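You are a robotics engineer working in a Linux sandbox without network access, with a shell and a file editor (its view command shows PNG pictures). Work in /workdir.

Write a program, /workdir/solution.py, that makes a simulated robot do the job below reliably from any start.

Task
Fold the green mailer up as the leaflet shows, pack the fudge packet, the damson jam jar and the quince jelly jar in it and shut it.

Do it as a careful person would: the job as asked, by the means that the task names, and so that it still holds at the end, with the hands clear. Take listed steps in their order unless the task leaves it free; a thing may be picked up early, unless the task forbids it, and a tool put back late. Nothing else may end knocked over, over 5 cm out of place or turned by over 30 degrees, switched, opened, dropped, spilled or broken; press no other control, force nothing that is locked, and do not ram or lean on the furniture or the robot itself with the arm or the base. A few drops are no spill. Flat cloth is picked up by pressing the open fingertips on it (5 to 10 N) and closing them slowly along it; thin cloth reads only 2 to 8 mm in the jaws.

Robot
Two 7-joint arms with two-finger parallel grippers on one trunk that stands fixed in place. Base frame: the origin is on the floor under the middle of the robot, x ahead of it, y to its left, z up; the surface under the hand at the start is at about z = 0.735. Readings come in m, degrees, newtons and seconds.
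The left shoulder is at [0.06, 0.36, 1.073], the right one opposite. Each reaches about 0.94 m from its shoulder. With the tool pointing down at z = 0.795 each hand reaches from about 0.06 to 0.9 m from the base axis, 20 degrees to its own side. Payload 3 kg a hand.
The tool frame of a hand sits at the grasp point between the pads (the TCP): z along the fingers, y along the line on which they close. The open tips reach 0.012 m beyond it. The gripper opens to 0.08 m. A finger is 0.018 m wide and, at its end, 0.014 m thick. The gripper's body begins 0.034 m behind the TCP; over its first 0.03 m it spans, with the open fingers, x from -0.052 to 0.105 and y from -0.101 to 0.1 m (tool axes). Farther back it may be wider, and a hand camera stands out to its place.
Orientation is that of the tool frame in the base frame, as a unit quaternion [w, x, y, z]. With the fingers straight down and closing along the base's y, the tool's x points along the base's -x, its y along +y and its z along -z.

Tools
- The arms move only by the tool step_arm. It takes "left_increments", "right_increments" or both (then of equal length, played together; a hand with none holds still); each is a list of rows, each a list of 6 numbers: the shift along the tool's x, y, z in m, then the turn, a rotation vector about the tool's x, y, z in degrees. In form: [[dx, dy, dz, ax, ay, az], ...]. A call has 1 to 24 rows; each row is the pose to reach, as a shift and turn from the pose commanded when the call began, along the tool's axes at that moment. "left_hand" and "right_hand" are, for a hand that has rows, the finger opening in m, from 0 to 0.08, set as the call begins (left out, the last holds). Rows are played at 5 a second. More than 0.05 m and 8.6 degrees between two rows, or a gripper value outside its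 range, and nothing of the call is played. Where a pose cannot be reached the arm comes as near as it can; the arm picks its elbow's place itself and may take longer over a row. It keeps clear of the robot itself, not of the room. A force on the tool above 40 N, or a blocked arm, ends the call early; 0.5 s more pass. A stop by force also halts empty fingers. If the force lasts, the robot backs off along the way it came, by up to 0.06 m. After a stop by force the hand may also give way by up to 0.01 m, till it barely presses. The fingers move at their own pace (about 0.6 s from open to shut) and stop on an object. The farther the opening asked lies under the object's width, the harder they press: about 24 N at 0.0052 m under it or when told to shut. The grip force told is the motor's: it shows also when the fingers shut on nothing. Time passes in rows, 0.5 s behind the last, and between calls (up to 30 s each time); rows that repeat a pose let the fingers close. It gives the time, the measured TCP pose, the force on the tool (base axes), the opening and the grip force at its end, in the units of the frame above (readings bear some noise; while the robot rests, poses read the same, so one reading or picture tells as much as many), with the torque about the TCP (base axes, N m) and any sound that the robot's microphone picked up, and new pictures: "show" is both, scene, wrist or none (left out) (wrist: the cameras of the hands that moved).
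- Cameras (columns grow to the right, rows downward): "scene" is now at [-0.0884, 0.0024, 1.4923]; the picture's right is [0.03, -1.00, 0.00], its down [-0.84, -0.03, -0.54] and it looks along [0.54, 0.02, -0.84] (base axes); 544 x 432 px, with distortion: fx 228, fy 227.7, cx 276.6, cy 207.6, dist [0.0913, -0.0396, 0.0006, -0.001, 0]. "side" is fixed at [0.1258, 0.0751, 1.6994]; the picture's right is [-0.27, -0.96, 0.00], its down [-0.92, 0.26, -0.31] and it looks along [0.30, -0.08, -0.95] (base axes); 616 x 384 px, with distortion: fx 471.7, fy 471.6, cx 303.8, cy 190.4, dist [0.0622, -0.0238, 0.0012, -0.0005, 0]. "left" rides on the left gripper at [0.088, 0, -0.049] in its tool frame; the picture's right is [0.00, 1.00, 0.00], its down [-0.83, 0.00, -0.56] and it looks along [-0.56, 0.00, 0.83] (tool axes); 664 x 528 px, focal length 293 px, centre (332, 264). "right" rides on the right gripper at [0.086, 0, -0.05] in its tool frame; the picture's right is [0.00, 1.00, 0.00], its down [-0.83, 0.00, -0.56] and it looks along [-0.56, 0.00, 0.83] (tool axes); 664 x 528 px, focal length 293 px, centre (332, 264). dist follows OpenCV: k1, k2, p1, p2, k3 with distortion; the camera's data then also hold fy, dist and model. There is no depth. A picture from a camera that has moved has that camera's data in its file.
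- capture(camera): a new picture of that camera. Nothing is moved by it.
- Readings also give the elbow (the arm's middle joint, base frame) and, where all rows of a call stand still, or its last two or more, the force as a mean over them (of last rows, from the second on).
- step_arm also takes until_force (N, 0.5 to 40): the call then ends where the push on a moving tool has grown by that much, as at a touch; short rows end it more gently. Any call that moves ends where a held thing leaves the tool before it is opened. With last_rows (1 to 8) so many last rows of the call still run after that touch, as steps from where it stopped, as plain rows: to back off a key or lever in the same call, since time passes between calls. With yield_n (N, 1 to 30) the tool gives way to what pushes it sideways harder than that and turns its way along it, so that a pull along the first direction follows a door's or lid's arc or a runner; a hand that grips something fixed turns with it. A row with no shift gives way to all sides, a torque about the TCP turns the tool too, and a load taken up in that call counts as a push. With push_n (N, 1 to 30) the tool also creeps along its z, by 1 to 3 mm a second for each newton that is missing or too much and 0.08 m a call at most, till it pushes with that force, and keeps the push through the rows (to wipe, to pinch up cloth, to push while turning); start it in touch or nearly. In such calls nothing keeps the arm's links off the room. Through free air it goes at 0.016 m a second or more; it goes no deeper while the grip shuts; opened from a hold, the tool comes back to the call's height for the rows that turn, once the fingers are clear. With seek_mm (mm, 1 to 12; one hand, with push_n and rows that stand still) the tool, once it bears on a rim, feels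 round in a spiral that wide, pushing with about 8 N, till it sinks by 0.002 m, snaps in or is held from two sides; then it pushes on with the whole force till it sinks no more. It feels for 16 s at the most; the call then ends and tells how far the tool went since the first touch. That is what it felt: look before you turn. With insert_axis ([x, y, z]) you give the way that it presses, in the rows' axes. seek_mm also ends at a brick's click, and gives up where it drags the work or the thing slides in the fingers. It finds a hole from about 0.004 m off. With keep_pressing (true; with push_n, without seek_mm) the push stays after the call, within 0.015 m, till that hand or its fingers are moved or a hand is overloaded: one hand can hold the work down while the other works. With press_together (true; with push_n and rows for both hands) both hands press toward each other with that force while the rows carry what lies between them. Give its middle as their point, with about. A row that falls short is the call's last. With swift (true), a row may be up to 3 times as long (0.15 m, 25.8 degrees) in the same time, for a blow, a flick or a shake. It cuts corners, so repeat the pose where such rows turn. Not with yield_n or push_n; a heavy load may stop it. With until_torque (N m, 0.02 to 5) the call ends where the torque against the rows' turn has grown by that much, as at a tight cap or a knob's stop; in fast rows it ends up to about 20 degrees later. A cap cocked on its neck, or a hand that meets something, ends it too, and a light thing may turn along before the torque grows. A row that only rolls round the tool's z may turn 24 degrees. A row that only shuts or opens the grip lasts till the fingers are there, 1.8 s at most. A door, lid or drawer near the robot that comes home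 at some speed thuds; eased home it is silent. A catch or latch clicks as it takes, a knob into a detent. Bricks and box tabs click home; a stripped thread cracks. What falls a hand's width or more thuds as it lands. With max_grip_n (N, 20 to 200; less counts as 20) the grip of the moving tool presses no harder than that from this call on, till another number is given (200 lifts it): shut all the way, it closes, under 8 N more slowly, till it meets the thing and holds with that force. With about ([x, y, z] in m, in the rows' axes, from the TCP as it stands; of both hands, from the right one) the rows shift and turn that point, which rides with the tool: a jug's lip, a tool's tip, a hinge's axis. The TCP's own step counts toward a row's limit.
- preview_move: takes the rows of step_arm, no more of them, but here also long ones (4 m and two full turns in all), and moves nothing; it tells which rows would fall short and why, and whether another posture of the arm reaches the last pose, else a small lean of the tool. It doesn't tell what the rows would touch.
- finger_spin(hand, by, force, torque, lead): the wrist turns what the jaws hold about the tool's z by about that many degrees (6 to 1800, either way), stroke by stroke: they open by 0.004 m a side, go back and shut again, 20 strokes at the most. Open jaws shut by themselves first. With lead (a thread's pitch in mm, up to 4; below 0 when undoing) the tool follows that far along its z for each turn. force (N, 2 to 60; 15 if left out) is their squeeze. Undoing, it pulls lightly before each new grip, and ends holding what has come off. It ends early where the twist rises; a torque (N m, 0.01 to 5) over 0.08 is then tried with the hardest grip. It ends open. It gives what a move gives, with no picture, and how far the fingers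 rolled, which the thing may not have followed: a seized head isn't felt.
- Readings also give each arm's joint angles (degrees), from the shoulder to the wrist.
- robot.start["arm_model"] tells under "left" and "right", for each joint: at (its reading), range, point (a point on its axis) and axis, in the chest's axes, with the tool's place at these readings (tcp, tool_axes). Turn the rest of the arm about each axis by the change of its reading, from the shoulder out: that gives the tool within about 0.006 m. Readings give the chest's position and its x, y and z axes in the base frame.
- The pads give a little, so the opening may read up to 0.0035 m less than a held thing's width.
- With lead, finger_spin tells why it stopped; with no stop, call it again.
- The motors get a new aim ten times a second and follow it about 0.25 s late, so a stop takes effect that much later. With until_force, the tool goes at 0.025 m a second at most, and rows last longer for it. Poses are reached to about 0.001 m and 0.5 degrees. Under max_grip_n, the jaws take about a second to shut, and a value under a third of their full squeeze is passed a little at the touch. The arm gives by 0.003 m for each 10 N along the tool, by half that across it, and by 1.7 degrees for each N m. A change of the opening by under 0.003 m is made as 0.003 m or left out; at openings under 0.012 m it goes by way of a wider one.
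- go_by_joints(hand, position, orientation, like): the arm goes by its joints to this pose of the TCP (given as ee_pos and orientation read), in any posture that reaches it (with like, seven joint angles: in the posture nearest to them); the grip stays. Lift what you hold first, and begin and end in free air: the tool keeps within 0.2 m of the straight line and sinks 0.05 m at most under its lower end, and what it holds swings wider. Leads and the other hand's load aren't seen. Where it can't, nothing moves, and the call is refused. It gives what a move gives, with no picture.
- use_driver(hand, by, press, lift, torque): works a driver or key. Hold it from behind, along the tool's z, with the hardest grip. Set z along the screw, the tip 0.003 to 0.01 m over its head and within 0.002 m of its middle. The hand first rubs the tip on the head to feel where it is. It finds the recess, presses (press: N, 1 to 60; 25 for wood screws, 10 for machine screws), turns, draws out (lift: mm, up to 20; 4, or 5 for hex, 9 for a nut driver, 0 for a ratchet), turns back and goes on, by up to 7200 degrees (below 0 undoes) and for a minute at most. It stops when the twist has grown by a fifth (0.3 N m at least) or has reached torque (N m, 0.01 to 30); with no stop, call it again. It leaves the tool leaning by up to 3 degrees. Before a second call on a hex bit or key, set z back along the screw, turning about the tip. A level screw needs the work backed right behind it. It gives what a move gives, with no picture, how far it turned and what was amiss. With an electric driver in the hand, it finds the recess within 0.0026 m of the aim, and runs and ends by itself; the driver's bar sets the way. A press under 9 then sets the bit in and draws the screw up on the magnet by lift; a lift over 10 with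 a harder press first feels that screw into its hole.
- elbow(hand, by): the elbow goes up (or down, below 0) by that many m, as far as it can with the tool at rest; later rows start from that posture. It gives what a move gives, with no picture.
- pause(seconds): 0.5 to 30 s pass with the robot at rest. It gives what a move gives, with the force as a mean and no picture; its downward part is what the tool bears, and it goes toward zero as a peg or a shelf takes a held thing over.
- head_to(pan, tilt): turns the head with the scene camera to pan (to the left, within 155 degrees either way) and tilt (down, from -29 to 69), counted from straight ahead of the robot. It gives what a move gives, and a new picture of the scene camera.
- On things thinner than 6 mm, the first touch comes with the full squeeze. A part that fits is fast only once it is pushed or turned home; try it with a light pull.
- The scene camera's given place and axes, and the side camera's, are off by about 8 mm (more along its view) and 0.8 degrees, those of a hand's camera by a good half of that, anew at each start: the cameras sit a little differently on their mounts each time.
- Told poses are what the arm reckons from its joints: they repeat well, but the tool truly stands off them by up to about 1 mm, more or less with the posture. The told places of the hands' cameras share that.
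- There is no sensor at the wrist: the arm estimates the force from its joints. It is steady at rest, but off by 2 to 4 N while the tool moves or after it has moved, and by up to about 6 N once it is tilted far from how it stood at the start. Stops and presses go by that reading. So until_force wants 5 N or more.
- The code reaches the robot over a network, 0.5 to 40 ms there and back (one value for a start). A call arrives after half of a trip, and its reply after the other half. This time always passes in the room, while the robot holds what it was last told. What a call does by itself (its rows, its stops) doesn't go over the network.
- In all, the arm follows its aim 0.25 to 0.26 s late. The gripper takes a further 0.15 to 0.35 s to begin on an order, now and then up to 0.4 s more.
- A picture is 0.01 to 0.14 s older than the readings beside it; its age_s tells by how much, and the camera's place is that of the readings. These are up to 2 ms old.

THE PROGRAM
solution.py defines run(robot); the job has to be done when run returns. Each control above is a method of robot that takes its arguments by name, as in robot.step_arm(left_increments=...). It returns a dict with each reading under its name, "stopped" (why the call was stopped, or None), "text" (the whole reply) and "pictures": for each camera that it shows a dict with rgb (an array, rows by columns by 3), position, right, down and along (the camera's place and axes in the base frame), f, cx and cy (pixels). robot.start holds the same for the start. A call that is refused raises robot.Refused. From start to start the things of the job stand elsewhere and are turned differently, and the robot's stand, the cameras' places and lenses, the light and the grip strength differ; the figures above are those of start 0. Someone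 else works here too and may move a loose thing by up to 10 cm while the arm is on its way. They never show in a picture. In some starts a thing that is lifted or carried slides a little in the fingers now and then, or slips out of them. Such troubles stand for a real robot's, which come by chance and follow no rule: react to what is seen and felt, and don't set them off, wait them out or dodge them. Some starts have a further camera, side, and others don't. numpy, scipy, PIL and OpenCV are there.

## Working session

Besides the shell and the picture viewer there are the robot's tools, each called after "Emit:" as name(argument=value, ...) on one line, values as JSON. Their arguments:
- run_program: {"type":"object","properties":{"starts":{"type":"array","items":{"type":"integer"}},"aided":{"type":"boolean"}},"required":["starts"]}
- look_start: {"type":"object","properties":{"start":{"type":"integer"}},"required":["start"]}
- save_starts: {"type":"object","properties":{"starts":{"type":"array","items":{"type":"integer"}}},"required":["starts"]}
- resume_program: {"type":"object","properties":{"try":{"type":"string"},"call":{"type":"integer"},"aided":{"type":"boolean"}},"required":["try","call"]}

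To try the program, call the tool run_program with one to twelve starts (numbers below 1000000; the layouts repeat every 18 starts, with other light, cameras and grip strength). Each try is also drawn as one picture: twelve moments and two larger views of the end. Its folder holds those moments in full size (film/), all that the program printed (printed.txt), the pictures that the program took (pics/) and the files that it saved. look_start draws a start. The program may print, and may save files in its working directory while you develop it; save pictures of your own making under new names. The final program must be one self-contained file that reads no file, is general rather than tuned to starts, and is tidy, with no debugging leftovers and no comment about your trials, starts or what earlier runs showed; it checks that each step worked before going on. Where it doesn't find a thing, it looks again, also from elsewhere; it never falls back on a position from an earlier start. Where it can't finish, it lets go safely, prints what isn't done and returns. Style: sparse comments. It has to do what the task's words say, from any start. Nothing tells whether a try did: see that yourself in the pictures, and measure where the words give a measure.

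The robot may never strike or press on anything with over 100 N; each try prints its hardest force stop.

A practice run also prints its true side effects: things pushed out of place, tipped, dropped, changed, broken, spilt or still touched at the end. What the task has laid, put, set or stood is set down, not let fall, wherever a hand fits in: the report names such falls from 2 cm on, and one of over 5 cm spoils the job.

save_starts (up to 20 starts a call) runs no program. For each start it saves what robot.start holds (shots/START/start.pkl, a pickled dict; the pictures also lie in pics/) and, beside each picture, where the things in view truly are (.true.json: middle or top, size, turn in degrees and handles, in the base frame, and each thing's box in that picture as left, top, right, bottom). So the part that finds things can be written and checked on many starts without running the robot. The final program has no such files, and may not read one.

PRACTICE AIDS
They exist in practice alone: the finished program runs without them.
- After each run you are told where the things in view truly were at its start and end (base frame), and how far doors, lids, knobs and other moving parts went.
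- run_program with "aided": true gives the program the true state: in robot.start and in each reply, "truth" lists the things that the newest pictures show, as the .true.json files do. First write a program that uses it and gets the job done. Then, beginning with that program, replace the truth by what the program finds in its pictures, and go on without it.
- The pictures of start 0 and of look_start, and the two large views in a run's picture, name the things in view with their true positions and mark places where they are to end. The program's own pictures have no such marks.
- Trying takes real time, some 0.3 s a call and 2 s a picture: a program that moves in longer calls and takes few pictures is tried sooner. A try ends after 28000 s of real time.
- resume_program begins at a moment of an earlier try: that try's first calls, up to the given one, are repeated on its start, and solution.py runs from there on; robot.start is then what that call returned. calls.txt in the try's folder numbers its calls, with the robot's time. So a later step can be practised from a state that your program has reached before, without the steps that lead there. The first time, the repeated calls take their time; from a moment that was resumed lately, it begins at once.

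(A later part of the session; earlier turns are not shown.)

Emit:
run_program(starts=[86,104,105,106,107,108,109,110], aided=true)

```text
start 86: the program ran to its end; ended at 975 s after 594 calls; force stops 0; side effects: none; picture: runs/174_start86/film.png
truly, at the start (base frame, m): green mailer middle [0.446, 0.063, 0.736], turned 109.0 degrees; fudge packet middle [0.436, -0.173, 0.744], turned 37.0 degrees; green mailer inside top [0.443, 0.061, 0.738], turned 109.0 degrees; damson jam jar middle [0.301, 0.231, 0.755], turned 134.0 degrees; quince jelly jar middle [0.355, 0.364, 0.755], turned 63.0 degrees; green mailer left wall top middle [0.498, -0.086, 0.736], turned to -0.0 degrees (shut 90.0, open 0.0); green mailer left outer wall middle [0.487, -0.053, 0.736], turned to -0.0 degrees (shut 90.0, open 0.0); green mailer left inner wall middle [0.509, -0.118, 0.736], turned to -0.0 degrees (shut 90.0, open 0.0); green mailer left back ear middle [0.408, -0.066, 0.736], turned to 0.0 degrees (shut 90.0, open 0.0); green mailer left front ear middle [0.557, -0.014, 0.736], turned to -0.0 degrees (shut 90.0, open 0.0); green mailer left lid wing middle [0.33, -0.086, 0.736], turned to 0.0 degrees (shut 90.0, open 0.0); green mailer back wall middle [0.37, 0.036, 0.736], turned to -0.0 degrees (shut 90.0, open 0.0); green mailer front wall middle [0.522, 0.089, 0.736], turned to 0.0 degrees (shut 90.0, open 0.0); green mailer lid middle [0.296, 0.01, 0.736], turned to -0.0 degrees (shut 90.0, open 0.0); green mailer right inner wall middle [0.384, 0.243, 0.736], turned to -0.0 degrees (shut 90.0, open 0.0); green mailer right front ear middle [0.485, 0.191, 0.736], turned to -0.0 degrees (shut 90.0, open 0.0)
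truly, at the end (base frame, m): green mailer middle [0.465, 0.007, 0.736], turned 86.0 degrees; fudge packet middle [0.459, -0.037, 0.747], turned 0.0 degrees; green mailer inside top [0.461, 0.007, 0.738], turned 86.0 degrees; damson jam jar middle [0.45, 0.007, 0.758], turned 129.0 degrees; quince jelly jar middle [0.491, 0.037, 0.758], turned 13.0 degrees; green mailer left wall top middle [0.458, -0.08, 0.8], turned to 89.1 degrees (shut 90.0, open 0.0); green mailer right wall top middle [0.472, 0.095, 0.799], turned to 90.6 degrees (shut 90.0, open 0.0); green mailer left outer wall middle [0.458, -0.084, 0.768], turned to 89.6 degrees (shut 90.0, open 0.0); green mailer left front ear middle [0.486, -0.082, 0.767], turned to 89.4 degrees (shut 90.0, open 0.0); green mailer left lid wing middle [0.457, -0.072, 0.774], turned to 90.9 degrees (shut 90.0, open 0.0); green mailer left inner wall middle [0.458, -0.077, 0.769], turned to 90.2 degrees (shut 90.0, open 0.0); green mailer right outer wall middle [0.472, 0.098, 0.768], turned to 89.6 degrees (shut 90.0, open 0.0); green mailer left back ear middle [0.431, -0.078, 0.766], turned to 89.4 degrees (shut 90.0, open 0.0); green mailer right back ear middle [0.445, 0.097, 0.766], turned to 89.4 degrees (shut 90.0, open 0.0); green mailer right inner wall middle [0.472, 0.091, 0.769], turned to 88.7 degrees (shut 90.0, open 0.0); green mailer right lid wing middle [0.469, 0.085, 0.774], turned to 93.7 degrees (shut 90.0, open 0.0)
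truly, parts that move: green mailer left wall top turns from 90 (shut) to 0 (open) degrees: -0 at the start, -0.1 to 89.9 on the way, 89.1 at the end; green mailer left outer wall turns from 90 (shut) to 0 (open) degrees: -0 at the start, -0.1 to 112.1 on the way, 89.6 at the end; green mailer left inner wall turns from 90 (shut) to 0 (open) degrees: -0 at the start, -0 to 119.6 on the way, 90.2 at the end; green mailer left back ear turns from 90 (shut) to 0 (open) degrees: 0 at the start, 0 to 133.5 on the way, 89.4 at the end; green mailer left front ear turns from 90 (shut) to 0 (open) degrees: -0 at the start, -0 to 155.6 on the way, 89.4 at the end; green mailer left lid wing turns from 90 (shut) to 0 (open) degrees: 0 at the start, -0.3 to 154.3 on the way, 90.9 at the end; green mailer back wall turns from 90 (shut) to 0 (open) degrees: -0 at the start, -0 to 114.9 on the way, 91.2 at the end; green mailer front wall turns from 90 (shut) to 0 (open) degrees: 0 at the start, -13.7 to 105 on the way, 89.2 at the end
DONE

start 104: the program ran to its end; ended at 946 s after 589 calls; force stops 0; side effects: none; picture: runs/174_start104/film.png
truly, at the start (base frame, m): green mailer middle [0.446, 0.063, 0.736], turned 109.0 degrees; fudge packet middle [0.436, -0.173, 0.744], turned 37.0 degrees; green mailer inside top [0.443, 0.061, 0.738], turned 109.0 degrees; damson jam jar middle [0.301, 0.231, 0.755], turned 134.0 degrees; quince jelly jar middle [0.355, 0.364, 0.755], turned 63.0 degrees; green mailer right inner wall middle [0.384, 0.243, 0.736], turned to -0.0 degrees (shut 90.0, open 0.0); green mailer right front ear middle [0.485, 0.191, 0.736], turned to -0.0 degrees (shut 90.0, open 0.0); green mailer left outer wall middle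 [0.487, -0.053, 0.736], turned to -0.0 degrees (shut 90.0, open 0.0); green mailer right wall top middle [0.395, 0.211, 0.736], turned to -0.0 degrees (shut 90.0, open 0.0); green mailer left wall top middle [0.498, -0.086, 0.736], turned to -0.0 degrees (shut 90.0, open 0.0); green mailer left front ear middle [0.557, -0.014, 0.736], turned to -0.0 degrees (shut 90.0, open 0.0); green mailer left back ear middle [0.408, -0.066, 0.736], turned to 0.0 degrees (shut 90.0, open 0.0); green mailer left inner wall middle [0.509, -0.118, 0.736], turned to -0.0 degrees (shut 90.0, open 0.0); green mailer right outer wall middle [0.406, 0.178, 0.736], turned to -0.0 degrees (shut 90.0, open 0.0); green mailer front wall middle [0.522, 0.089, 0.736], turned to 0.0 degrees (shut 90.0, open 0.0); green mailer back wall middle [0.37, 0.036, 0.736], turned to -0.0 degrees (shut 90.0, open 0.0)
truly, at the end (base frame, m): green mailer middle [0.464, 0.009, 0.736], turned 86.0 degrees; fudge packet middle [0.46, -0.033, 0.747], turned -4.0 degrees; green mailer inside top [0.46, 0.009, 0.738], turned 86.0 degrees; damson jam jar middle [0.451, 0.01, 0.758], turned 130.0 degrees; quince jelly jar middle [0.488, 0.039, 0.758], turned 14.0 degrees; green mailer left wall top middle [0.459, -0.079, 0.8], turned to 89.8 degrees (shut 90.0, open 0.0); green mailer right wall top middle [0.47, 0.096, 0.799], turned to 90.6 degrees (shut 90.0, open 0.0); green mailer left outer wall middle [0.458, -0.082, 0.768], turned to 89.6 degrees (shut 90.0, open 0.0); green mailer right outer wall middle [0.471, 0.099, 0.768], turned to 89.6 degrees (shut 90.0, open 0.0); green mailer left front ear middle [0.487, -0.081, 0.767], turned to 89.4 degrees (shut 90.0, open 0.0); green mailer left lid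 wing middle [0.457, -0.07, 0.774], turned to 91.3 degrees (shut 90.0, open 0.0); green mailer left inner wall middle [0.459, -0.075, 0.769], turned to 89.6 degrees (shut 90.0, open 0.0); green mailer right back ear middle [0.443, 0.098, 0.766], turned to 89.4 degrees (shut 90.0, open 0.0); green mailer right inner wall middle [0.47, 0.092, 0.769], turned to 88.7 degrees (shut 90.0, open 0.0); green mailer right lid wing middle [0.468, 0.087, 0.774], turned to 93.5 degrees (shut 90.0, open 0.0); green mailer left back ear middle [0.432, -0.077, 0.766], turned to 89.4 degrees (shut 90.0, open 0.0)
truly, parts that move: green mailer right inner wall turns from 90 (shut) to 0 (open) degrees: -0 at the start, -0 to 111 on the way, 88.7 at the end; green mailer right front ear turns from 90 (shut) to 0 (open) degrees: -0 at the start, -0 to 155.6 on the way, 89.4 at the end; green mailer left outer wall turns from 90 (shut) to 0 (open) degrees: -0 at the start, -0.2 to 112.7 on the way, 89.6 at the end; green mailer right wall top turns from 90 (shut) to 0 (open) degrees: -0 at the start, -0 to 99.1 on the way, 90.6 at the end; green mailer left wall top turns from 90 (shut) to 0 (open) degrees: -0 at the start, -0.2 to 90 on the way, 89.8 at the end; green mailer left front ear turns from 90 (shut) to 0 (open) degrees: -0 at the start, -0 to 155.8 on the way, 89.4 at the end; green mailer left back ear turns from 90 (shut) to 0 (open) degrees: 0 at the start, 0 to 134.3 on the way, 89.4 at the end; green mailer left inner wall turns from 90 (shut) to 0 (open) degrees: -0 at the start, -0 to 116.5 on the way, 89.6 at the end
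DONE

start 105: the program ran to its end; ended at 947 s after 598 calls; force stops 0; side effects: treat box lid is still touched; treat box right roll is still touched; picture: runs/174_start105/film.png
truly, at the start (base frame, m): green mailer middle [0.531, 0.182, 0.736], turned -79.0 degrees; fudge packet middle [0.539, -0.218, 0.744], turned 15.0 degrees; green mailer inside top [0.535, 0.182, 0.738], turned -79.0 degrees; damson jam jar middle [0.704, 0.391, 0.755], turned -158.0 degrees; quince jelly jar middle [0.403, 0.358, 0.755], turned 46.0 degrees; green mailer left inner wall middle [0.496, 0.37, 0.736], turned to -0.0 degrees (shut 90.0, open 0.0); green mailer left wall top middle [0.502, 0.336, 0.736], turned to -0.0 degrees (shut 90.0, open 0.0); green mailer left outer wall middle [0.508, 0.302, 0.736], turned to -0.0 degrees (shut 90.0, open 0.0); green mailer left back ear middle [0.588, 0.303, 0.736], turned to 0.0 degrees (shut 90.0, open 0.0); green mailer left lid wing middle [0.668, 0.311, 0.736], turned to 0.0 degrees (shut 90.0, open 0.0); green mailer right inner wall middle [0.566, -0.006, 0.736], turned to -0.0 degrees (shut 90.0, open 0.0); green mailer right front ear middle [0.473, 0.06, 0.736], turned to -0.0 degrees (shut 90.0, open 0.0); green mailer right wall top middle [0.559, 0.027, 0.736], turned to -0.0 degrees (shut 90.0, open 0.0); green mailer left front ear middle [0.433, 0.274, 0.736], turned to -0.0 degrees (shut 90.0, open 0.0); green mailer right outer wall middle [0.553, 0.061, 0.736], turned to -0.0 degrees (shut 90.0, open 0.0); green mailer back wall middle [0.61, 0.196, 0.736], turned to -0.0 degrees (shut 90.0, open 0.0)
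truly, at the end (base frame, m): green mailer middle [0.466, 0.008, 0.736], turned 84.0 degrees; fudge packet middle [0.468, -0.036, 0.747], turned -4.0 degrees; damson jam jar middle [0.481, 0.04, 0.758], turned 161.0 degrees; quince jelly jar middle [0.449, 0.009, 0.758], turned 37.0 degrees; green mailer right wall top middle [0.475, 0.095, 0.799], turned to 90.1 degrees (shut 90.0, open 0.0); green mailer right lid wing middle [0.476, 0.086, 0.784], turned to 93.5 degrees (shut 90.0, open 0.0); green mailer tuck flap middle [0.512, 0.003, 0.785], turned to 98.0 degrees (shut 90.0, open 0.0); green mailer right outer wall middle [0.475, 0.099, 0.768], turned to 90.0 degrees (shut 90.0, open 0.0); green mailer right inner wall middle [0.475, 0.091, 0.769], turned to 89.3 degrees (shut 90.0, open 0.0); green mailer lid middle [0.465, 0.008, 0.806], turned to 80.5 degrees (shut 90.0, open 0.0); green mailer right front ear middle [0.503, 0.092, 0.767], turned to 89.5 degrees (shut 90.0, open 0.0); green mailer right back ear middle [0.448, 0.098, 0.766], turned to 89.5 degrees (shut 90.0, open 0.0); green mailer front wall middle [0.515, 0.003, 0.768], turned to 89.4 degrees (shut 90.0, open 0.0); green mailer back wall middle [0.418, 0.013, 0.768], turned to 91.2 degrees (shut 90.0, open 0.0); green mailer left lid wing middle [0.46, -0.071, 0.784], turned to 90.2 degrees (shut 90.0, open 0.0); green mailer left wall top middle [0.457, -0.079, 0.8], turned to 89.9 degrees (shut 90.0, open 0.0)
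truly, parts that move: green mailer left inner wall turns from 90 (shut) to 0 (open) degrees: -0 at the start, -0 to 116.1 on the way, 89.4 at the end; green mailer left wall top turns from 90 (shut) to 0 (open) degrees: -0 at the start, -0.2 to 90 on the way, 89.9 at the end; green mailer left outer wall turns from 90 (shut) to 0 (open) degrees: -0 at the start, -0.2 to 111.6 on the way, 89.6 at the end; green mailer left back ear turns from 90 (shut) to 0 (open) degrees: 0 at the start, 0 to 131.3 on the way, 89.4 at the end; green mailer left lid wing turns from 90 (shut) to 0 (open) degrees: 0 at the start, 0 to 153.7 on the way, 90.2 at the end; green mailer right inner wall turns from 90 (shut) to 0 (open) degrees: -0 at the start, -0 to 110.5 on the way, 89.3 at the end; green mailer right front ear turns from 90 (shut) to 0 (open) degrees: -0 at the start, -0 to 155.8 on the way, 89.5 at the end; green mailer right wall top turns from 90 (shut) to 0 (open) degrees: -0 at the start, -0.2 to 99 on the way, 90.1 at the end
FAILED 598 Trouble('the lid does not go home') ['shut:1422', 'tuck:1396']

start 106: the program ran to its end; ended at 992 s after 610 calls; force stops 0; side effects: none; picture: runs/174_start106/film.png
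truly, at the start (base frame, m): green mailer middle [0.442, 0.046, 0.736], turned -92.0 degrees; fudge packet middle [0.611, -0.258, 0.744], turned 2.0 degrees; green mailer inside top [0.446, 0.046, 0.738], turned -92.0 degrees; damson jam jar middle [0.311, 0.271, 0.755], turned -126.0 degrees; quince jelly jar middle [0.505, 0.317, 0.755], turned 134.0 degrees; leaflet middle [0.807, 0.079, 0.868], turned -89.0 degrees; green mailer right lid wing middle [0.598, -0.061, 0.736], turned to 0.0 degrees (shut 90.0, open 0.0); green mailer left inner wall middle [0.447, 0.237, 0.736], turned to -0.0 degrees (shut 90.0, open 0.0); green mailer left wall top middle [0.446, 0.203, 0.736], turned to -0.0 degrees (shut 90.0, open 0.0); green mailer tuck flap middle [0.676, 0.039, 0.736], turned to -0.0 degrees (shut 90.0, open 0.0); green mailer right back ear middle [0.518, -0.065, 0.736], turned to 0.0 degrees (shut 90.0, open 0.0); green mailer left outer wall middle [0.445, 0.168, 0.736], turned to -0.0 degrees (shut 90.0, open 0.0); green mailer lid middle [0.601, 0.041, 0.736], turned to -0.0 degrees (shut 90.0, open 0.0); green mailer left back ear middle [0.524, 0.152, 0.736], turned to 0.0 degrees (shut 90.0, open 0.0); green mailer left front ear middle [0.366, 0.157, 0.736], turned to -0.0 degrees (shut 90.0, open 0.0); green mailer back wall middle [0.522, 0.044, 0.736], turned to -0.0 degrees (shut 90.0, open 0.0)
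truly, at the end (base frame, m): green mailer middle [0.461, 0.015, 0.736], turned 88.0 degrees; fudge packet middle [0.458, -0.029, 0.747], turned -1.0 degrees; green mailer inside top [0.457, 0.016, 0.738], turned 88.0 degrees; damson jam jar middle [0.443, 0.015, 0.758], turned -127.0 degrees; quince jelly jar middle [0.478, 0.043, 0.758], turned 96.0 degrees; green mailer right wall top middle [0.465, 0.103, 0.799], turned to 90.5 degrees (shut 90.0, open 0.0); green mailer left wall top middle [0.458, -0.072, 0.8], turned to 89.8 degrees (shut 90.0, open 0.0); green mailer right outer wall middle [0.465, 0.106, 0.768], turned to 89.6 degrees (shut 90.0, open 0.0); green mailer right inner wall middle [0.465, 0.099, 0.769], turned to 88.9 degrees (shut 90.0, open 0.0); green mailer right lid wing middle [0.462, 0.093, 0.774], turned to 94.4 degrees (shut 90.0, open 0.0); green mailer right front ear middle [0.493, 0.102, 0.767], turned to 89.8 degrees (shut 90.0, open 0.0); green mailer right back ear middle [0.438, 0.104, 0.766], turned to 89.4 degrees (shut 90.0, open 0.0); green mailer left outer wall middle [0.458, -0.076, 0.768], turned to 89.6 degrees (shut 90.0, open 0.0); green mailer left front ear middle [0.486, -0.073, 0.767], turned to 89.4 degrees (shut 90.0, open 0.0); green mailer left lid wing middle [0.456, -0.063, 0.774], turned to 91.5 degrees (shut 90.0, open 0.0); green mailer left inner wall middle [0.458, -0.068, 0.769], turned to 89.5 degrees (shut 90.0, open 0.0)
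truly, parts that move: green mailer right lid wing turns from 90 (shut) to 0 (open) degrees: 0 at the start, 0 to 172 on the way, 94.4 at the end; green mailer left inner wall turns from 90 (shut) to 0 (open) degrees: -0 at the start, -0 to 117.7 on the way, 89.5 at the end; green mailer left wall top turns from 90 (shut) to 0 (open) degrees: -0 at the start, -0 to 90.2 on the way, 89.8 at the end; green mailer tuck flap turns from 90 (shut) to 0 (open) degrees: -0 at the start, -1.1 to 117.8 on the way, 88.1 at the end; green mailer right back ear turns from 90 (shut) to 0 (open) degrees: 0 at the start, 0 to 133.9 on the way, 89.4 at the end; green mailer left outer wall turns from 90 (shut) to 0 (open) degrees: -0 at the start, -0.1 to 113.1 on the way, 89.6 at the end; green mailer lid turns from 90 (shut) to 0 (open) degrees: -0 at the start, -1.4 to 91.5 on the way, 91.5 at the end; green mailer left back ear turns from 90 (shut) to 0 (open) degrees: 0 at the start, 0 to 134.8 on the way, 89.4 at the end
DONE

start 107: the program ran to its end; ended at 1040 s after 640 calls; force stops 0; side effects: none; picture: runs/174_start107/film.png
truly, at the start (base frame, m): green mailer middle [0.43, -0.011, 0.736], turned 144.0 degrees; fudge packet middle [0.54, -0.23, 0.744], turned 41.0 degrees; green mailer inside top [0.428, -0.014, 0.738], turned 144.0 degrees; damson jam jar middle [0.357, 0.265, 0.755], turned -58.0 degrees; quince jelly jar middle [0.308, 0.168, 0.755], turned -4.0 degrees; green mailer left inner wall middle [0.585, -0.124, 0.736], turned to -0.0 degrees (shut 90.0, open 0.0); green mailer left wall top middle [0.557, -0.104, 0.736], turned to -0.0 degrees (shut 90.0, open 0.0); green mailer left outer wall middle [0.529, -0.083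, 0.736], turned to -0.0 degrees (shut 90.0, open 0.0); green mailer left back ear middle [0.471, -0.139, 0.736], turned to 0.0 degrees (shut 90.0, open 0.0); green mailer left front ear middle [0.565, -0.011, 0.736], turned to -0.0 degrees (shut 90.0, open 0.0); green mailer left lid wing middle [0.419, -0.2, 0.736], turned to 0.0 degrees (shut 90.0, open 0.0); leaflet middle [0.813, 0.021, 0.868], turned -91.0 degrees; green mailer back wall middle [0.383, -0.076, 0.736], turned to -0.0 degrees (shut 90.0, open 0.0); green mailer front wall middle [0.478, 0.054, 0.736], turned to 0.0 degrees (shut 90.0, open 0.0); green mailer lid middle [0.336, -0.139, 0.736], turned to -0.0 degrees (shut 90.0, open 0.0); green mailer right front ear middle [0.389, 0.117, 0.736], turned to -0.0 degrees (shut 90.0, open 0.0)
truly, at the end (base frame, m): green mailer middle [0.463, 0.011, 0.736], turned 87.0 degrees; fudge packet middle [0.46, -0.033, 0.747], turned 4.0 degrees; green mailer inside top [0.459, 0.011, 0.738], turned 87.0 degrees; damson jam jar middle [0.477, 0.04, 0.758], turned -86.0 degrees; quince jelly jar middle [0.446, 0.009, 0.758], turned -8.0 degrees; green mailer right wall top middle [0.468, 0.098, 0.8], turned to 90.3 degrees (shut 90.0, open 0.0); green mailer left wall top middle [0.459, -0.077, 0.8], turned to 89.8 degrees (shut 90.0, open 0.0); green mailer right outer wall middle [0.468, 0.102, 0.768], turned to 89.6 degrees (shut 90.0, open 0.0); green mailer left outer wall middle [0.459, -0.08, 0.768], turned to 89.6 degrees (shut 90.0, open 0.0); green mailer right inner wall middle [0.468, 0.094, 0.769], turned to 89.1 degrees (shut 90.0, open 0.0); green mailer right back ear middle [0.441, 0.1, 0.766], turned to 89.4 degrees (shut 90.0, open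 0.0); green mailer right lid wing middle [0.466, 0.088, 0.774], turned to 94.5 degrees (shut 90.0, open 0.0); green mailer left front ear middle [0.487, -0.078, 0.767], turned to 89.4 degrees (shut 90.0, open 0.0); green mailer right front ear middle [0.496, 0.097, 0.767], turned to 89.5 degrees (shut 90.0, open 0.0); green mailer left lid wing middle [0.457, -0.068, 0.774], turned to 91.3 degrees (shut 90.0, open 0.0); green mailer left inner wall middle [0.459, -0.073, 0.769], turned to 89.6 degrees (shut 90.0, open 0.0)
truly, parts that move: green mailer left inner wall turns from 90 (shut) to 0 (open) degrees: -0 at the start, -0 to 115.5 on the way, 89.6 at the end; green mailer left wall top turns from 90 (shut) to 0 (open) degrees: -0 at the start, -0.1 to 89.9 on the way, 89.8 at the end; green mailer left outer wall turns from 90 (shut) to 0 (open) degrees: -0 at the start, -0.1 to 112 on the way, 89.6 at the end; green mailer left back ear turns from 90 (shut) to 0 (open) degrees: 0 at the start, 0 to 133.4 on the way, 89.4 at the end; green mailer left front ear turns from 90 (shut) to 0 (open) degrees: -0 at the start, -0 to 155.2 on the way, 89.4 at the end; green mailer left lid wing turns from 90 (shut) to 0 (open) degrees: 0 at the start, 0 to 153.3 on the way, 91.3 at the end; green mailer back wall turns from 90 (shut) to 0 (open) degrees: -0 at the start, -0 to 114.3 on the way, 91.2 at the end; green mailer front wall turns from 90 (shut) to 0 (open) degrees: 0 at the start, -13.4 to 104.9 on the way, 89.2 at the end
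DONE

start 108: the program ran to its end; ended at 962 s after 589 calls; force stops 0; side effects: none; picture: runs/174_start108/film.png
truly, at the start (base frame, m): green mailer middle [0.356, -0.044, 0.736], turned -61.0 degrees; fudge packet middle [0.535, -0.258, 0.744], turned -79.0 degrees; green mailer inside top [0.359, -0.042, 0.738], turned -61.0 degrees; damson jam jar middle [0.29, 0.311, 0.755], turned 96.0 degrees; quince jelly jar middle [0.527, 0.223, 0.755], turned 25.0 degrees; leaflet middle [0.75, -0.106, 0.868], turned -99.0 degrees; green mailer right inner wall middle [0.449, -0.211, 0.736], turned to -0.0 degrees (shut 90.0, open 0.0); green mailer right wall top middle [0.433, -0.181, 0.736], turned to -0.0 degrees (shut 90.0, open 0.0); green mailer right back ear middle [0.478, -0.1, 0.736], turned to 0.0 degrees (shut 90.0, open 0.0); green mailer left lid wing middle [0.445, 0.123, 0.736], turned to 0.0 degrees (shut 90.0, open 0.0); green mailer right outer wall middle [0.416, -0.151, 0.736], turned to -0.0 degrees (shut 90.0, open 0.0); green mailer right lid wing middle [0.545, -0.055, 0.736], turned to 0.0 degrees (shut 90.0, open 0.0); green mailer tuck flap middle [0.561, 0.071, 0.736], turned to -0.0 degrees (shut 90.0, open 0.0); green mailer right front ear middle [0.34, -0.177, 0.736], turned to -0.0 degrees (shut 90.0, open 0.0); jute twine ball middle [0.825, 0.46, 0.765], turned -90.0 degrees; green mailer lid middle [0.495, 0.034, 0.736], turned to -0.0 degrees (shut 90.0, open 0.0)
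truly, at the end (base frame, m): green mailer middle [0.468, 0.01, 0.736], turned 86.0 degrees; fudge packet middle [0.466, -0.032, 0.747], turned -3.0 degrees; green mailer inside top [0.464, 0.01, 0.738], turned 86.0 degrees; damson jam jar middle [0.486, 0.041, 0.758], turned 58.0 degrees; quince jelly jar middle [0.45, 0.011, 0.758], turned 20.0 degrees; green mailer left wall top middle [0.463, -0.078, 0.8], turned to 89.7 degrees (shut 90.0, open 0.0); green mailer right wall top middle [0.474, 0.097, 0.8], turned to 90.3 degrees (shut 90.0, open 0.0); green mailer left outer wall middle [0.462, -0.081, 0.768], turned to 89.6 degrees (shut 90.0, open 0.0); green mailer right outer wall middle [0.475, 0.101, 0.768], turned to 89.6 degrees (shut 90.0, open 0.0); green mailer left front ear middle [0.491, -0.08, 0.767], turned to 89.4 degrees (shut 90.0, open 0.0); green mailer right back ear middle [0.447, 0.099, 0.766], turned to 89.4 degrees (shut 90.0, open 0.0); green mailer left inner wall middle [0.463, -0.074, 0.769], turned to 89.7 degrees (shut 90.0, open 0.0); green mailer left lid wing middle [0.461, -0.068, 0.774], turned to 92.5 degrees (shut 90.0, open 0.0); green mailer right inner wall middle [0.474, 0.093, 0.769], turned to 89.1 degrees (shut 90.0, open 0.0); green mailer right lid wing middle [0.472, 0.087, 0.774], turned to 94.5 degrees (shut 90.0, open 0.0); green mailer right front ear middle [0.502, 0.095, 0.767], turned to 89.4 degrees (shut 90.0, open 0.0)
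truly, parts that move: green mailer right inner wall turns from 90 (shut) to 0 (open) degrees: -0 at the start, -0 to 111.3 on the way, 89.1 at the end; green mailer right wall top turns from 90 (shut) to 0 (open) degrees: -0 at the start, -0.3 to 99.3 on the way, 90.3 at the end; green mailer right back ear turns from 90 (shut) to 0 (open) degrees: 0 at the start, 0 to 133.4 on the way, 89.4 at the end; green mailer left lid wing turns from 90 (shut) to 0 (open) degrees: 0 at the start, -0.3 to 157.6 on the way, 92.5 at the end; green mailer right outer wall turns from 90 (shut) to 0 (open) degrees: -0 at the start, -0 to 112.2 on the way, 89.6 at the end; green mailer right lid wing turns from 90 (shut) to 0 (open) degrees: 0 at the start, 0 to 172 on the way, 94.5 at the end; green mailer tuck flap turns from 90 (shut) to 0 (open) degrees: -0 at the start, -1 to 116.5 on the way, 88.1 at the end; green mailer right front ear turns from 90 (shut) to 0 (open) degrees: -0 at the start, -0 to 156.2 on the way, 89.4 at the end
DONE

start 109: the program ran to its end; ended at 950 s after 583 calls; force stops 0; side effects: none; picture: runs/174_start109/film.png
truly, at the start (base frame, m): green mailer middle [0.423, 0.028, 0.736], turned -27.0 degrees; fudge packet middle [0.382, -0.292, 0.744], turned 75.0 degrees; green mailer inside top [0.425, 0.032, 0.738], turned -27.0 degrees; damson jam jar middle [0.384, 0.289, 0.755], turned 81.0 degrees; quince jelly jar middle [0.621, 0.231, 0.755], turned 76.0 degrees; green mailer tuck flap middle [0.529, 0.238, 0.737], turned to -0.0 degrees (shut 90.0, open 0.0); green mailer right inner wall middle [0.594, -0.058, 0.736], turned to -0.0 degrees (shut 90.0, open 0.0); green mailer right front ear middle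 [0.485, -0.091, 0.736], turned to -0.0 degrees (shut 90.0, open 0.0); leaflet middle [0.771, 0.111, 0.868], turned -94.0 degrees; green mailer right wall top middle [0.564, -0.043, 0.736], turned to -0.0 degrees (shut 90.0, open 0.0); green mailer right outer wall middle [0.533, -0.027, 0.736], turned to -0.0 degrees (shut 90.0, open 0.0); green mailer right lid wing middle [0.586, 0.124, 0.737], turned to 0.0 degrees (shut 90.0, open 0.0); green mailer lid middle [0.495, 0.17, 0.737], turned to 0.0 degrees (shut 90.0, open 0.0); green mailer right back ear middle [0.556, 0.05, 0.736], turned to -0.0 degrees (shut 90.0, open 0.0); green mailer front wall middle [0.387, -0.043, 0.736], turned to 0.0 degrees (shut 90.0, open 0.0); green mailer left lid wing middle [0.404, 0.216, 0.737], turned to -0.0 degrees (shut 90.0, open 0.0)
truly, at the end (base frame, m): green mailer middle [0.463, 0.014, 0.736], turned 87.0 degrees; fudge packet middle [0.461, -0.031, 0.747], turned -1.0 degrees; green mailer inside top [0.459, 0.014, 0.738], turned 87.0 degrees; damson jam jar middle [0.478, 0.046, 0.758], turned 38.0 degrees; quince jelly jar middle [0.447, 0.011, 0.758], turned 70.0 degrees; green mailer right wall top middle [0.466, 0.102, 0.8], turned to 90.0 degrees (shut 90.0, open 0.0); green mailer left wall top middle [0.459, -0.073, 0.8], turned to 89.4 degrees (shut 90.0, open 0.0); green mailer right outer wall middle [0.467, 0.105, 0.768], turned to 89.6 degrees (shut 90.0, open 0.0); green mailer right inner wall middle [0.466, 0.098, 0.769], turned to 89.3 degrees (shut 90.0, open 0.0); green mailer right lid wing middle [0.464, 0.092, 0.774], turned to 94.0 degrees (shut 90.0, open 0.0); green mailer right back ear middle [0.439, 0.103, 0.766], turned to 89.4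 degrees (shut 90.0, open 0.0); green mailer right front ear middle [0.494, 0.101, 0.767], turned to 89.5 degrees (shut 90.0, open 0.0); green mailer left outer wall middle [0.458, -0.077, 0.768], turned to 89.6 degrees (shut 90.0, open 0.0); green mailer left front ear middle [0.487, -0.075, 0.767], turned to 89.4 degrees (shut 90.0, open 0.0); green mailer left lid wing middle [0.457, -0.065, 0.774], turned to 89.4 degrees (shut 90.0, open 0.0); green mailer left inner wall middle [0.459, -0.07, 0.769], turned to 90.0 degrees (shut 90.0, open 0.0)
truly, parts that move: green mailer tuck flap turns from 90 (shut) to 0 (open) degrees: -0 at the start, -0 to 115.3 on the way, 88.1 at the end; green mailer right inner wall turns from 90 (shut) to 0 (open) degrees: -0 at the start, -0 to 111.1 on the way, 89.3 at the end; green mailer right front ear turns from 90 (shut) to 0 (open) degrees: -0 at the start, -0 to 155.7 on the way, 89.5 at the end; green mailer right wall top turns from 90 (shut) to 0 (open) degrees: -0 at the start, -0.2 to 99.2 on the way, 90 at the end; green mailer right outer wall turns from 90 (shut) to 0 (open) degrees: -0 at the start, -0 to 111.9 on the way, 89.6 at the end; green mailer right lid wing turns from 90 (shut) to 0 (open) degrees: 0 at the start, 0 to 172 on the way, 94 at the end; green mailer lid turns from 90 (shut) to 0 (open) degrees: 0 at the start, -2 to 91.5 on the way, 91.5 at the end; green mailer right back ear turns from 90 (shut) to 0 (open) degrees: -0 at the start, -0 to 132.7 on the way, 89.4 at the end
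DONE

start 110: the program ran to its end; ended at 959 s after 598 calls; force stops 0; side effects: none; picture: runs/174_start110/film.png
truly, at the start (base frame, m): green mailer middle [0.464, -0.002, 0.736], turned -85.0 degrees; fudge packet middle [0.624, -0.192, 0.744], turned -12.0 degrees; green mailer inside top [0.468, -0.002, 0.738], turned -85.0 degrees; damson jam jar middle [0.586, 0.19, 0.755], turned -38.0 degrees; quince jelly jar middle [0.36, 0.197, 0.755], turned 64.0 degrees; green mailer left inner wall middle [0.448, 0.188, 0.736], turned to -0.0 degrees (shut 90.0, open 0.0); green mailer left wall top middle [0.451, 0.155, 0.736], turned to -0.0 degrees (shut 90.0, open 0.0); green mailer right back ear middle [0.553, -0.104, 0.736], turned to 0.0 degrees (shut 90.0, open 0.0); green mailer right lid wing middle [0.632, -0.09, 0.736], turned to 0.0 degrees (shut 90.0, open 0.0); green mailer left back ear middle [0.534, 0.113, 0.736], turned to 0.0 degrees (shut 90.0, open 0.0); green mailer left lid wing middle [0.614, 0.114, 0.736], turned to 0.0 degrees (shut 90.0, open 0.0); green mailer right wall top middle [0.478, -0.159, 0.736], turned to -0.0 degrees (shut 90.0, open 0.0); green mailer right inner wall middle [0.481, -0.193, 0.736], turned to -0.0 degrees (shut 90.0, open 0.0); green mailer right outer wall middle [0.475, -0.124, 0.736], turned to -0.0 degrees (shut 90.0, open 0.0); green mailer left outer wall middle [0.454, 0.12, 0.736], turned to -0.0 degrees (shut 90.0, open 0.0); green mailer back wall middle [0.545, 0.005, 0.736], turned to -0.0 degrees (shut 90.0, open 0.0)
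truly, at the end (base frame, m): green mailer middle [0.463, 0.008, 0.736], turned 85.0 degrees; fudge packet middle [0.46, -0.035, 0.747], turned -2.0 degrees; green mailer inside top [0.459, 0.009, 0.738], turned 85.0 degrees; damson jam jar middle [0.446, 0.009, 0.758], turned -39.0 degrees; quince jelly jar middle [0.485, 0.038, 0.758], turned 15.0 degrees; green mailer left wall top middle [0.456, -0.079, 0.8], turned to 88.3 degrees (shut 90.0, open 0.0); green mailer right wall top middle [0.47, 0.096, 0.8], turned to 89.9 degrees (shut 90.0, open 0.0); green mailer left outer wall middle [0.456, -0.082, 0.768], turned to 89.6 degrees (shut 90.0, open 0.0); green mailer right outer wall middle [0.47, 0.099, 0.768], turned to 89.6 degrees (shut 90.0, open 0.0); green mailer left front ear middle [0.484, -0.081, 0.767], turned to 89.4 degrees (shut 90.0, open 0.0); green mailer left inner wall middle [0.456, -0.075, 0.769], turned to 91.0 degrees (shut 90.0, open 0.0); green mailer left lid wing middle [0.455, -0.07, 0.774], turned to 92.8 degrees (shut 90.0, open 0.0); green mailer right back ear middle [0.443, 0.098, 0.766], turned to 89.4 degrees (shut 90.0, open 0.0); green mailer right inner wall middle [0.47, 0.092, 0.769], turned to 89.4 degrees (shut 90.0, open 0.0); green mailer right lid wing middle [0.467, 0.086, 0.774], turned to 93.9 degrees (shut 90.0, open 0.0); green mailer right front ear middle [0.498, 0.093, 0.767], turned to 89.5 degrees (shut 90.0, open 0.0)
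truly, parts that move: green mailer left inner wall turns from 90 (shut) to 0 (open) degrees: -0 at the start, -0 to 118.6 on the way, 91 at the end; green mailer left wall top turns from 90 (shut) to 0 (open) degrees: -0 at the start, -0 to 89.3 on the way, 88.3 at the end; green mailer right back ear turns from 90 (shut) to 0 (open) degrees: 0 at the start, 0 to 134.1 on the way, 89.4 at the end; green mailer right lid wing turns from 90 (shut) to 0 (open) degrees: 0 at the start, 0 to 172 on the way, 93.9 at the end; green mailer left back ear turns from 90 (shut) to 0 (open) degrees: 0 at the start, 0 to 134.7 on the way, 89.4 at the end; green mailer left lid wing turns from 90 (shut) to 0 (open) degrees: 0 at the start, -0.4 to 156.1 on the way, 92.8 at the end; green mailer right wall top turns from 90 (shut) to 0 (open) degrees: -0 at the start, -0.2 to 99 on the way, 89.9 at the end; green mailer right inner wall turns from 90 (shut) to 0 (open) degrees: -0 at the start, -0 to 111.6 on the way, 89.4 at the end
DONE
```

```bash
cd /workdir; cp sol_clean3.py solution.py; for d in runs/174_*; do echo "== $d"; sed -n '/ pack t=/,$p' $d/log.txt | grep 'FORCED\|inside\|items\|regrip\|MSG\|False\|FAILED\|DONE' | cut -c1-110; done
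```

```text
== runs/174_start104
   items fud[-36.5   2.7  12. ]t0 dam[477.  -76.1  20. ]t0 qui[468.9  44.6  20. ]t0
FORCED damson jam jar 8
   items fud[-41.5   2.4  12. ]t0 dam[ 0.6  1.9 23. ]t0 qui[469.9  44.7  20. ]t0
inside [0.88469945 2.42015694] [2.82137871e-16 1.53923389e+01]
regrip l p=[ 1 3 44] F=[ 0 -2 0] o=42 q=[ 14  38  24 113  -4  50 -144]
   items fud[-42.5   2.4  12. ]t0 dam[ 0.8 14.9 23. ]t0 qui[469.9  44.7  20. ]t0
inside [-0.22845305 14.80473194] [2.82137871e-16 1.53923389e+01]
FORCED quince jelly jar 6
   items fud[-42.5   2.4  12. ]t0 dam[ 0.8 14.9 23. ]t0 qui[ 31.9 -18.3  23. ]t0
inside [ 33.42201052 -14.70115143] [ 36.80011195 -12.53766037]
   items fud[-41.7   1.8  12. ]t0 dam[ 0.5 13.8 23. ]t0 qui[ 32. -21.  23.]t0
   items fud[-42.6   1.4  12. ]t0 dam[ 0.7 13.3 23. ]t0 qui[ 32.1 -20.7  23. ]t0
DONE
== runs/174_start105
   items fud[-34.4  -3.5  12. ]t0 dam[468.3  48.2  20. ]t0 qui[479.1 -71.4  20. ]t0
FORCED quince jelly jar 12
   items fud[-42.6  -5.1  12. ]t0 dam[469.   48.1  20. ]t0 qui[-0.3  6.7 23. ]t0
inside [-0.04807036  4.34740333] [2.82137871e-16 1.53923389e+01]
regrip l p=[ 1 5 45] F=[-2 1 2] o=42 q=[ 14  38  24 113  -4  50 -145]
   items fud[-42.6  -5.1  12. ]t0 dam[469.   48.1  20. ]t0 qui[-0.  17.8 23. ]t0
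inside [ 0.740362  15.8394823] [2.82137871e-16 1.53923389e+01]
FORCED damson jam jar 6
   items fud[-42.6  -5.1  12. ]t0 dam[ 31.3 -17.3  23. ]t0 qui[-0.  17.8 23. ]t0
inside [ 31.14819356 -19.05336106] [ 36.80011195 -12.53766037]
regrip l p=[ 31 -20 45] F=[0 1 1] o=42 q=[ 10  39  24 112  -6  52 -147]
   items fud[-43.9  -4.3  12. ]t0 dam[32.5 -9.8 23. ]t0 qui[-0.8 17.7 23. ]t0
inside [ 37.1018225  -12.23152099] [ 36.80011195 -12.53766037]
   items fud[-44.6  -6.8  12. ]t0 dam[ 33.4 -12.6  23. ]t0 qui[-0.9 16.9 23. ]t0
   items fud[-44.7  -6.9  12. ]t0 dam[ 33.2 -11.7  23. ]t0 qui[-1.  16.8 23. ]t0
FAILED 598 Trouble('the lid does not go home') ['shut:1422', 'tuck:1396']
== runs/174_start106
   items fud[-34.6   1.   12. ]t0 dam[478.1 -83.8  20. ]t0 qui[471.2  38.   20. ]t0
FORCED damson jam jar 5
   items fud[-42.    0.6  12. ]t0 dam[ 0.6 10.  23. ]t0 qui[471.7  37.9  20. ]t0
inside [1.39616809 8.12345883] [2.82137871e-16 1.53923389e+01]
regrip l p=[ 1 7 45] F=[1 1 1] o=42 q=[ 14  37  24 115  -3  49 -144]
   items fud[-42.    0.6  12. ]t0 dam[ 0.1 18.  23. ]t0 qui[471.7  37.9  20. ]t0
inside [ 0.49911469 15.85648944] [2.82137871e-16 1.53923389e+01]
FORCED quince jelly jar 14
   items fud[-43.8   1.8  12. ]t0 dam[-0.5 18.6 23. ]t0 qui[ 33.3 -25.1  23. ]t0
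inside [ 32.4312056  -22.51031147] [ 36.80011195 -12.53766037]
   items fud[-43.1   1.1  12. ]t0 dam[-0.7 18.7 23. ]t0 qui[ 33. -25.  23.]t0
inside [ 33.79058316 -22.61180158] [ 36.80011195 -12.53766037]
regrip l p=[ 34 -23 44] F=[0 1 0] o=42 q=[ 10  38  24 113  -5  51 -147]
   items fud[-44.2   2.3  12. ]t0 dam[-1.3 19.6 23. ]t0 qui[ 28.9 -14.3  23. ]t0
   items fud[-44.3   1.8  12. ]t0 dam[-0.9 18.5 23. ]t0 qui[ 28.4 -15.4  23. ]t0
   items fud[-44.4   1.3  12. ]t0 dam[-1. 18. 23.]t0 qui[ 28.3 -15.9  23. ]t0
DONE
== runs/174_start107
   items fud[-34.1   2.   12. ]t0 dam[472.2  30.3  20. ]t0 qui[479.7 -89.5  20. ]t0
FORCED quince jelly jar 5
   items fud[-42.1   1.7  12. ]t0 dam[472.2  30.3  20. ]t0 qui[-0.5 13.3 23. ]t0
inside [-1.47013171 14.        ] [2.82137871e-16 1.53923389e+01]
FORCED damson jam jar 14
   items fud[-42.1   1.7  12. ]t0 dam[ 32.  -26.5  23. ]t0 qui[-0.5 13.3 23. ]t0
inside [ 32.87388516 -26.37719397] [ 36.80011195 -12.53766037]
regrip l p=[ 31 -25 45] F=[-1 1 1] o=42 q=[ 11  39  24 112  -4  51 -146]
   items fud[-43.2   2.   12. ]t0 dam[ 33.2 -14.2  23. ]t0 qui[-2.6 17.9 23. ]t0
inside [ 37.76091771 -17.0618611 ] [ 36.80011195 -12.53766037]
regrip l p=[ 35 -18 45] F=[-1 0 1] o=42 q=[ 10  38  24 114  -5  50 -146]
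   items fud[-43.2   2.6  12. ]t0 dam[ 30.  -10.5  23. ]t0 qui[-2.4 18.1 23. ]t0
   items fud[-43.4   0.5  12. ]t0 dam[ 30.4 -11.6  23. ]t0 qui[-2.2 16.7 23. ]t0
   items fud[-43.5   0.9  12. ]t0 dam[ 30.3 -12.2  23. ]t0 qui[-2.3 17.1 23. ]t0
DONE
== runs/174_start108
   items fud[-35.    0.3  12. ]t0 dam[470.4  53.9  20. ]t0 qui[480.3 -65.7  20. ]t0
FORCED quince jelly jar 5
   items fud[-40.4  -0.1  12. ]t0 dam[471.  54.  20.]t0 qui[ 1.7 14.  23. ]t0
inside [-0.52370186 14.65911336] [2.82137871e-16 1.53923389e+01]
FORCED damson jam jar 10
   items fud[-41.6   0.4  12. ]t0 dam[ 33.1 -21.5  23. ]t0 qui[ 1.6 14.4 23. ]t0
inside [ 34.69890522 -21.03814937] [ 36.80011195 -12.53766037]
   items fud[-41.    0.1  12. ]t0 dam[ 33.  -21.7  23. ]t0 qui[ 1.4 13.9 23. ]t0
inside [ 38.21792212 -21.17430325] [ 36.80011195 -12.53766037]
regrip l p=[ 36 -21 45] F=[ 0 0 -1] o=42 q=[ 10  39  24 111  -6  52 -148]
   items fud[-41.8   0.6  12. ]t0 dam[ 31.7 -12.9  23. ]t0 qui[ 0.6 19.  23. ]t0
   items fud[-41.8  -0.2  12. ]t0 dam[ 32.4 -15.1  23. ]t0 qui[ 0.  18.7 23. ]t0
   items fud[-41.6  -0.7  12. ]t0 dam[ 32.6 -15.7  23. ]t0 qui[ 0.2 18.2 23. ]t0
DONE
== runs/174_start109
   items fud[-33.    1.5  12. ]t0 dam[468.2  32.4  20. ]t0 qui[473.6 -86.5  20. ]t0
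FORCED quince jelly jar 3
   items fud[-42.9   1.   12. ]t0 dam[469.2  32.4  20. ]t0 qui[-1.5 14.9 23. ]t0
inside [-3.04337094 14.92335312] [2.82137871e-16 1.53923389e+01]
FORCED damson jam jar 14
  MSG 429 stopped in row 5 (left hand): the held thing left the tool; the commanded pose is now the measured o
down False l p=[471 29 88] F=[-2 2 0] o=32 q=[ -44  17  24 139  3  46 -158]
   items fud[-42.9   1.   12. ]t0 dam[474.2  32.7  20. ]t0 qui[-1.5 14.9 23. ]t0
   items fud[-45.3   1.5  12. ]t0 dam[ 32.9 -12.6  23. ]t0 qui[-3.5 16.  23. ]t0
inside [ 38.6151205  -10.20011192] [ 36.80011195 -12.53766037]
   items fud[-46.1  -0.5  12. ]t0 dam[ 32.7 -14.7  23. ]t0 qui[-3.8 14.6 23. ]t0
   items fud[-46.   -0.7  12. ]t0 dam[ 32.7 -14.3  23. ]t0 qui[-3.7 15.1 23. ]t0
DONE
== runs/174_start110
   items fud[-35.5   0.8  12. ]t0 dam[475.5 -80.   20. ]t0 qui[470.1  39.9  20. ]t0
FORCED damson jam jar 5
   items fud[-41.1   0.5  12. ]t0 dam[ 0.3 12.7 23. ]t0 qui[470.6  39.8  20. ]t0
inside [ 1.72477715 10.67719557] [2.82137871e-16 1.53923389e+01]
regrip l p=[ 2 11 45] F=[-1 -2 0] o=41 q=[ 14  37  24 115  -3  49 -145]
   items fud[-43.1   1.2  12. ]t0 dam[-0.9 16.5 23. ]t0 qui[470.5  40.6  20. ]t0
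inside [ 0.13863919 15.08985435] [2.82137871e-16 1.53923389e+01]
FORCED quince jelly jar 6
   items fud[-42.4   0.4  12. ]t0 dam[-1.1 16.5 23. ]t0 qui[ 31.7 -17.8  23. ]t0
inside [ 35.84940625 -14.53204452] [ 36.80011195 -12.53766037]
   items fud[-43.3  -0.6  12. ]t0 dam[-0.6 16.  23. ]t0 qui[ 31.5 -19.4  23. ]t0
   items fud[-43.2  -0.8  12. ]t0 dam[-0.5 16.7 23. ]t0 qui[ 31.5 -19.8  23. ]t0
DONE
== runs/174_start86
   items fud[-34.6   3.4  12. ]t0 dam[479.4 -75.5  20. ]t0 qui[473.9  44.4  20. ]t0
FORCED damson jam jar 8
   items fud[-43.3   2.9  12. ]t0 dam[-1.4  6.5 23. ]t0 qui[474.2  44.3  20. ]t0
inside [-1.08607781  7.38557417] [2.82137871e-16 1.53923389e+01]
regrip l p=[ 0 7 45] F=[1 0 0] o=42 q=[ 14  38  24 113  -4  50 -144]
   items fud[-44.3   2.8  12. ]t0 dam[-0.9 14.5 23. ]t0 qui[474.2  44.3  20. ]t0
inside [-1.58249489 14.97257579] [2.82137871e-16 1.53923389e+01]
FORCED quince jelly jar 10
   items fud[-44.7   3.   12. ]t0 dam[-1.3 14.7 23. ]t0 qui[ 32.9 -21.3  23. ]t0
inside [ 41.38072314 -14.72277126] [ 36.80011195 -12.53766037]
   items fud[-45.3   2.3  12. ]t0 dam[-1.2 14.8 23. ]t0 qui[ 32.  -23.7  23. ]t0
   items fud[-45.4   3.5  12. ]t0 dam[-1.1 14.9 23. ]t0 qui[ 32.  -23.7  23. ]t0
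DONE
```

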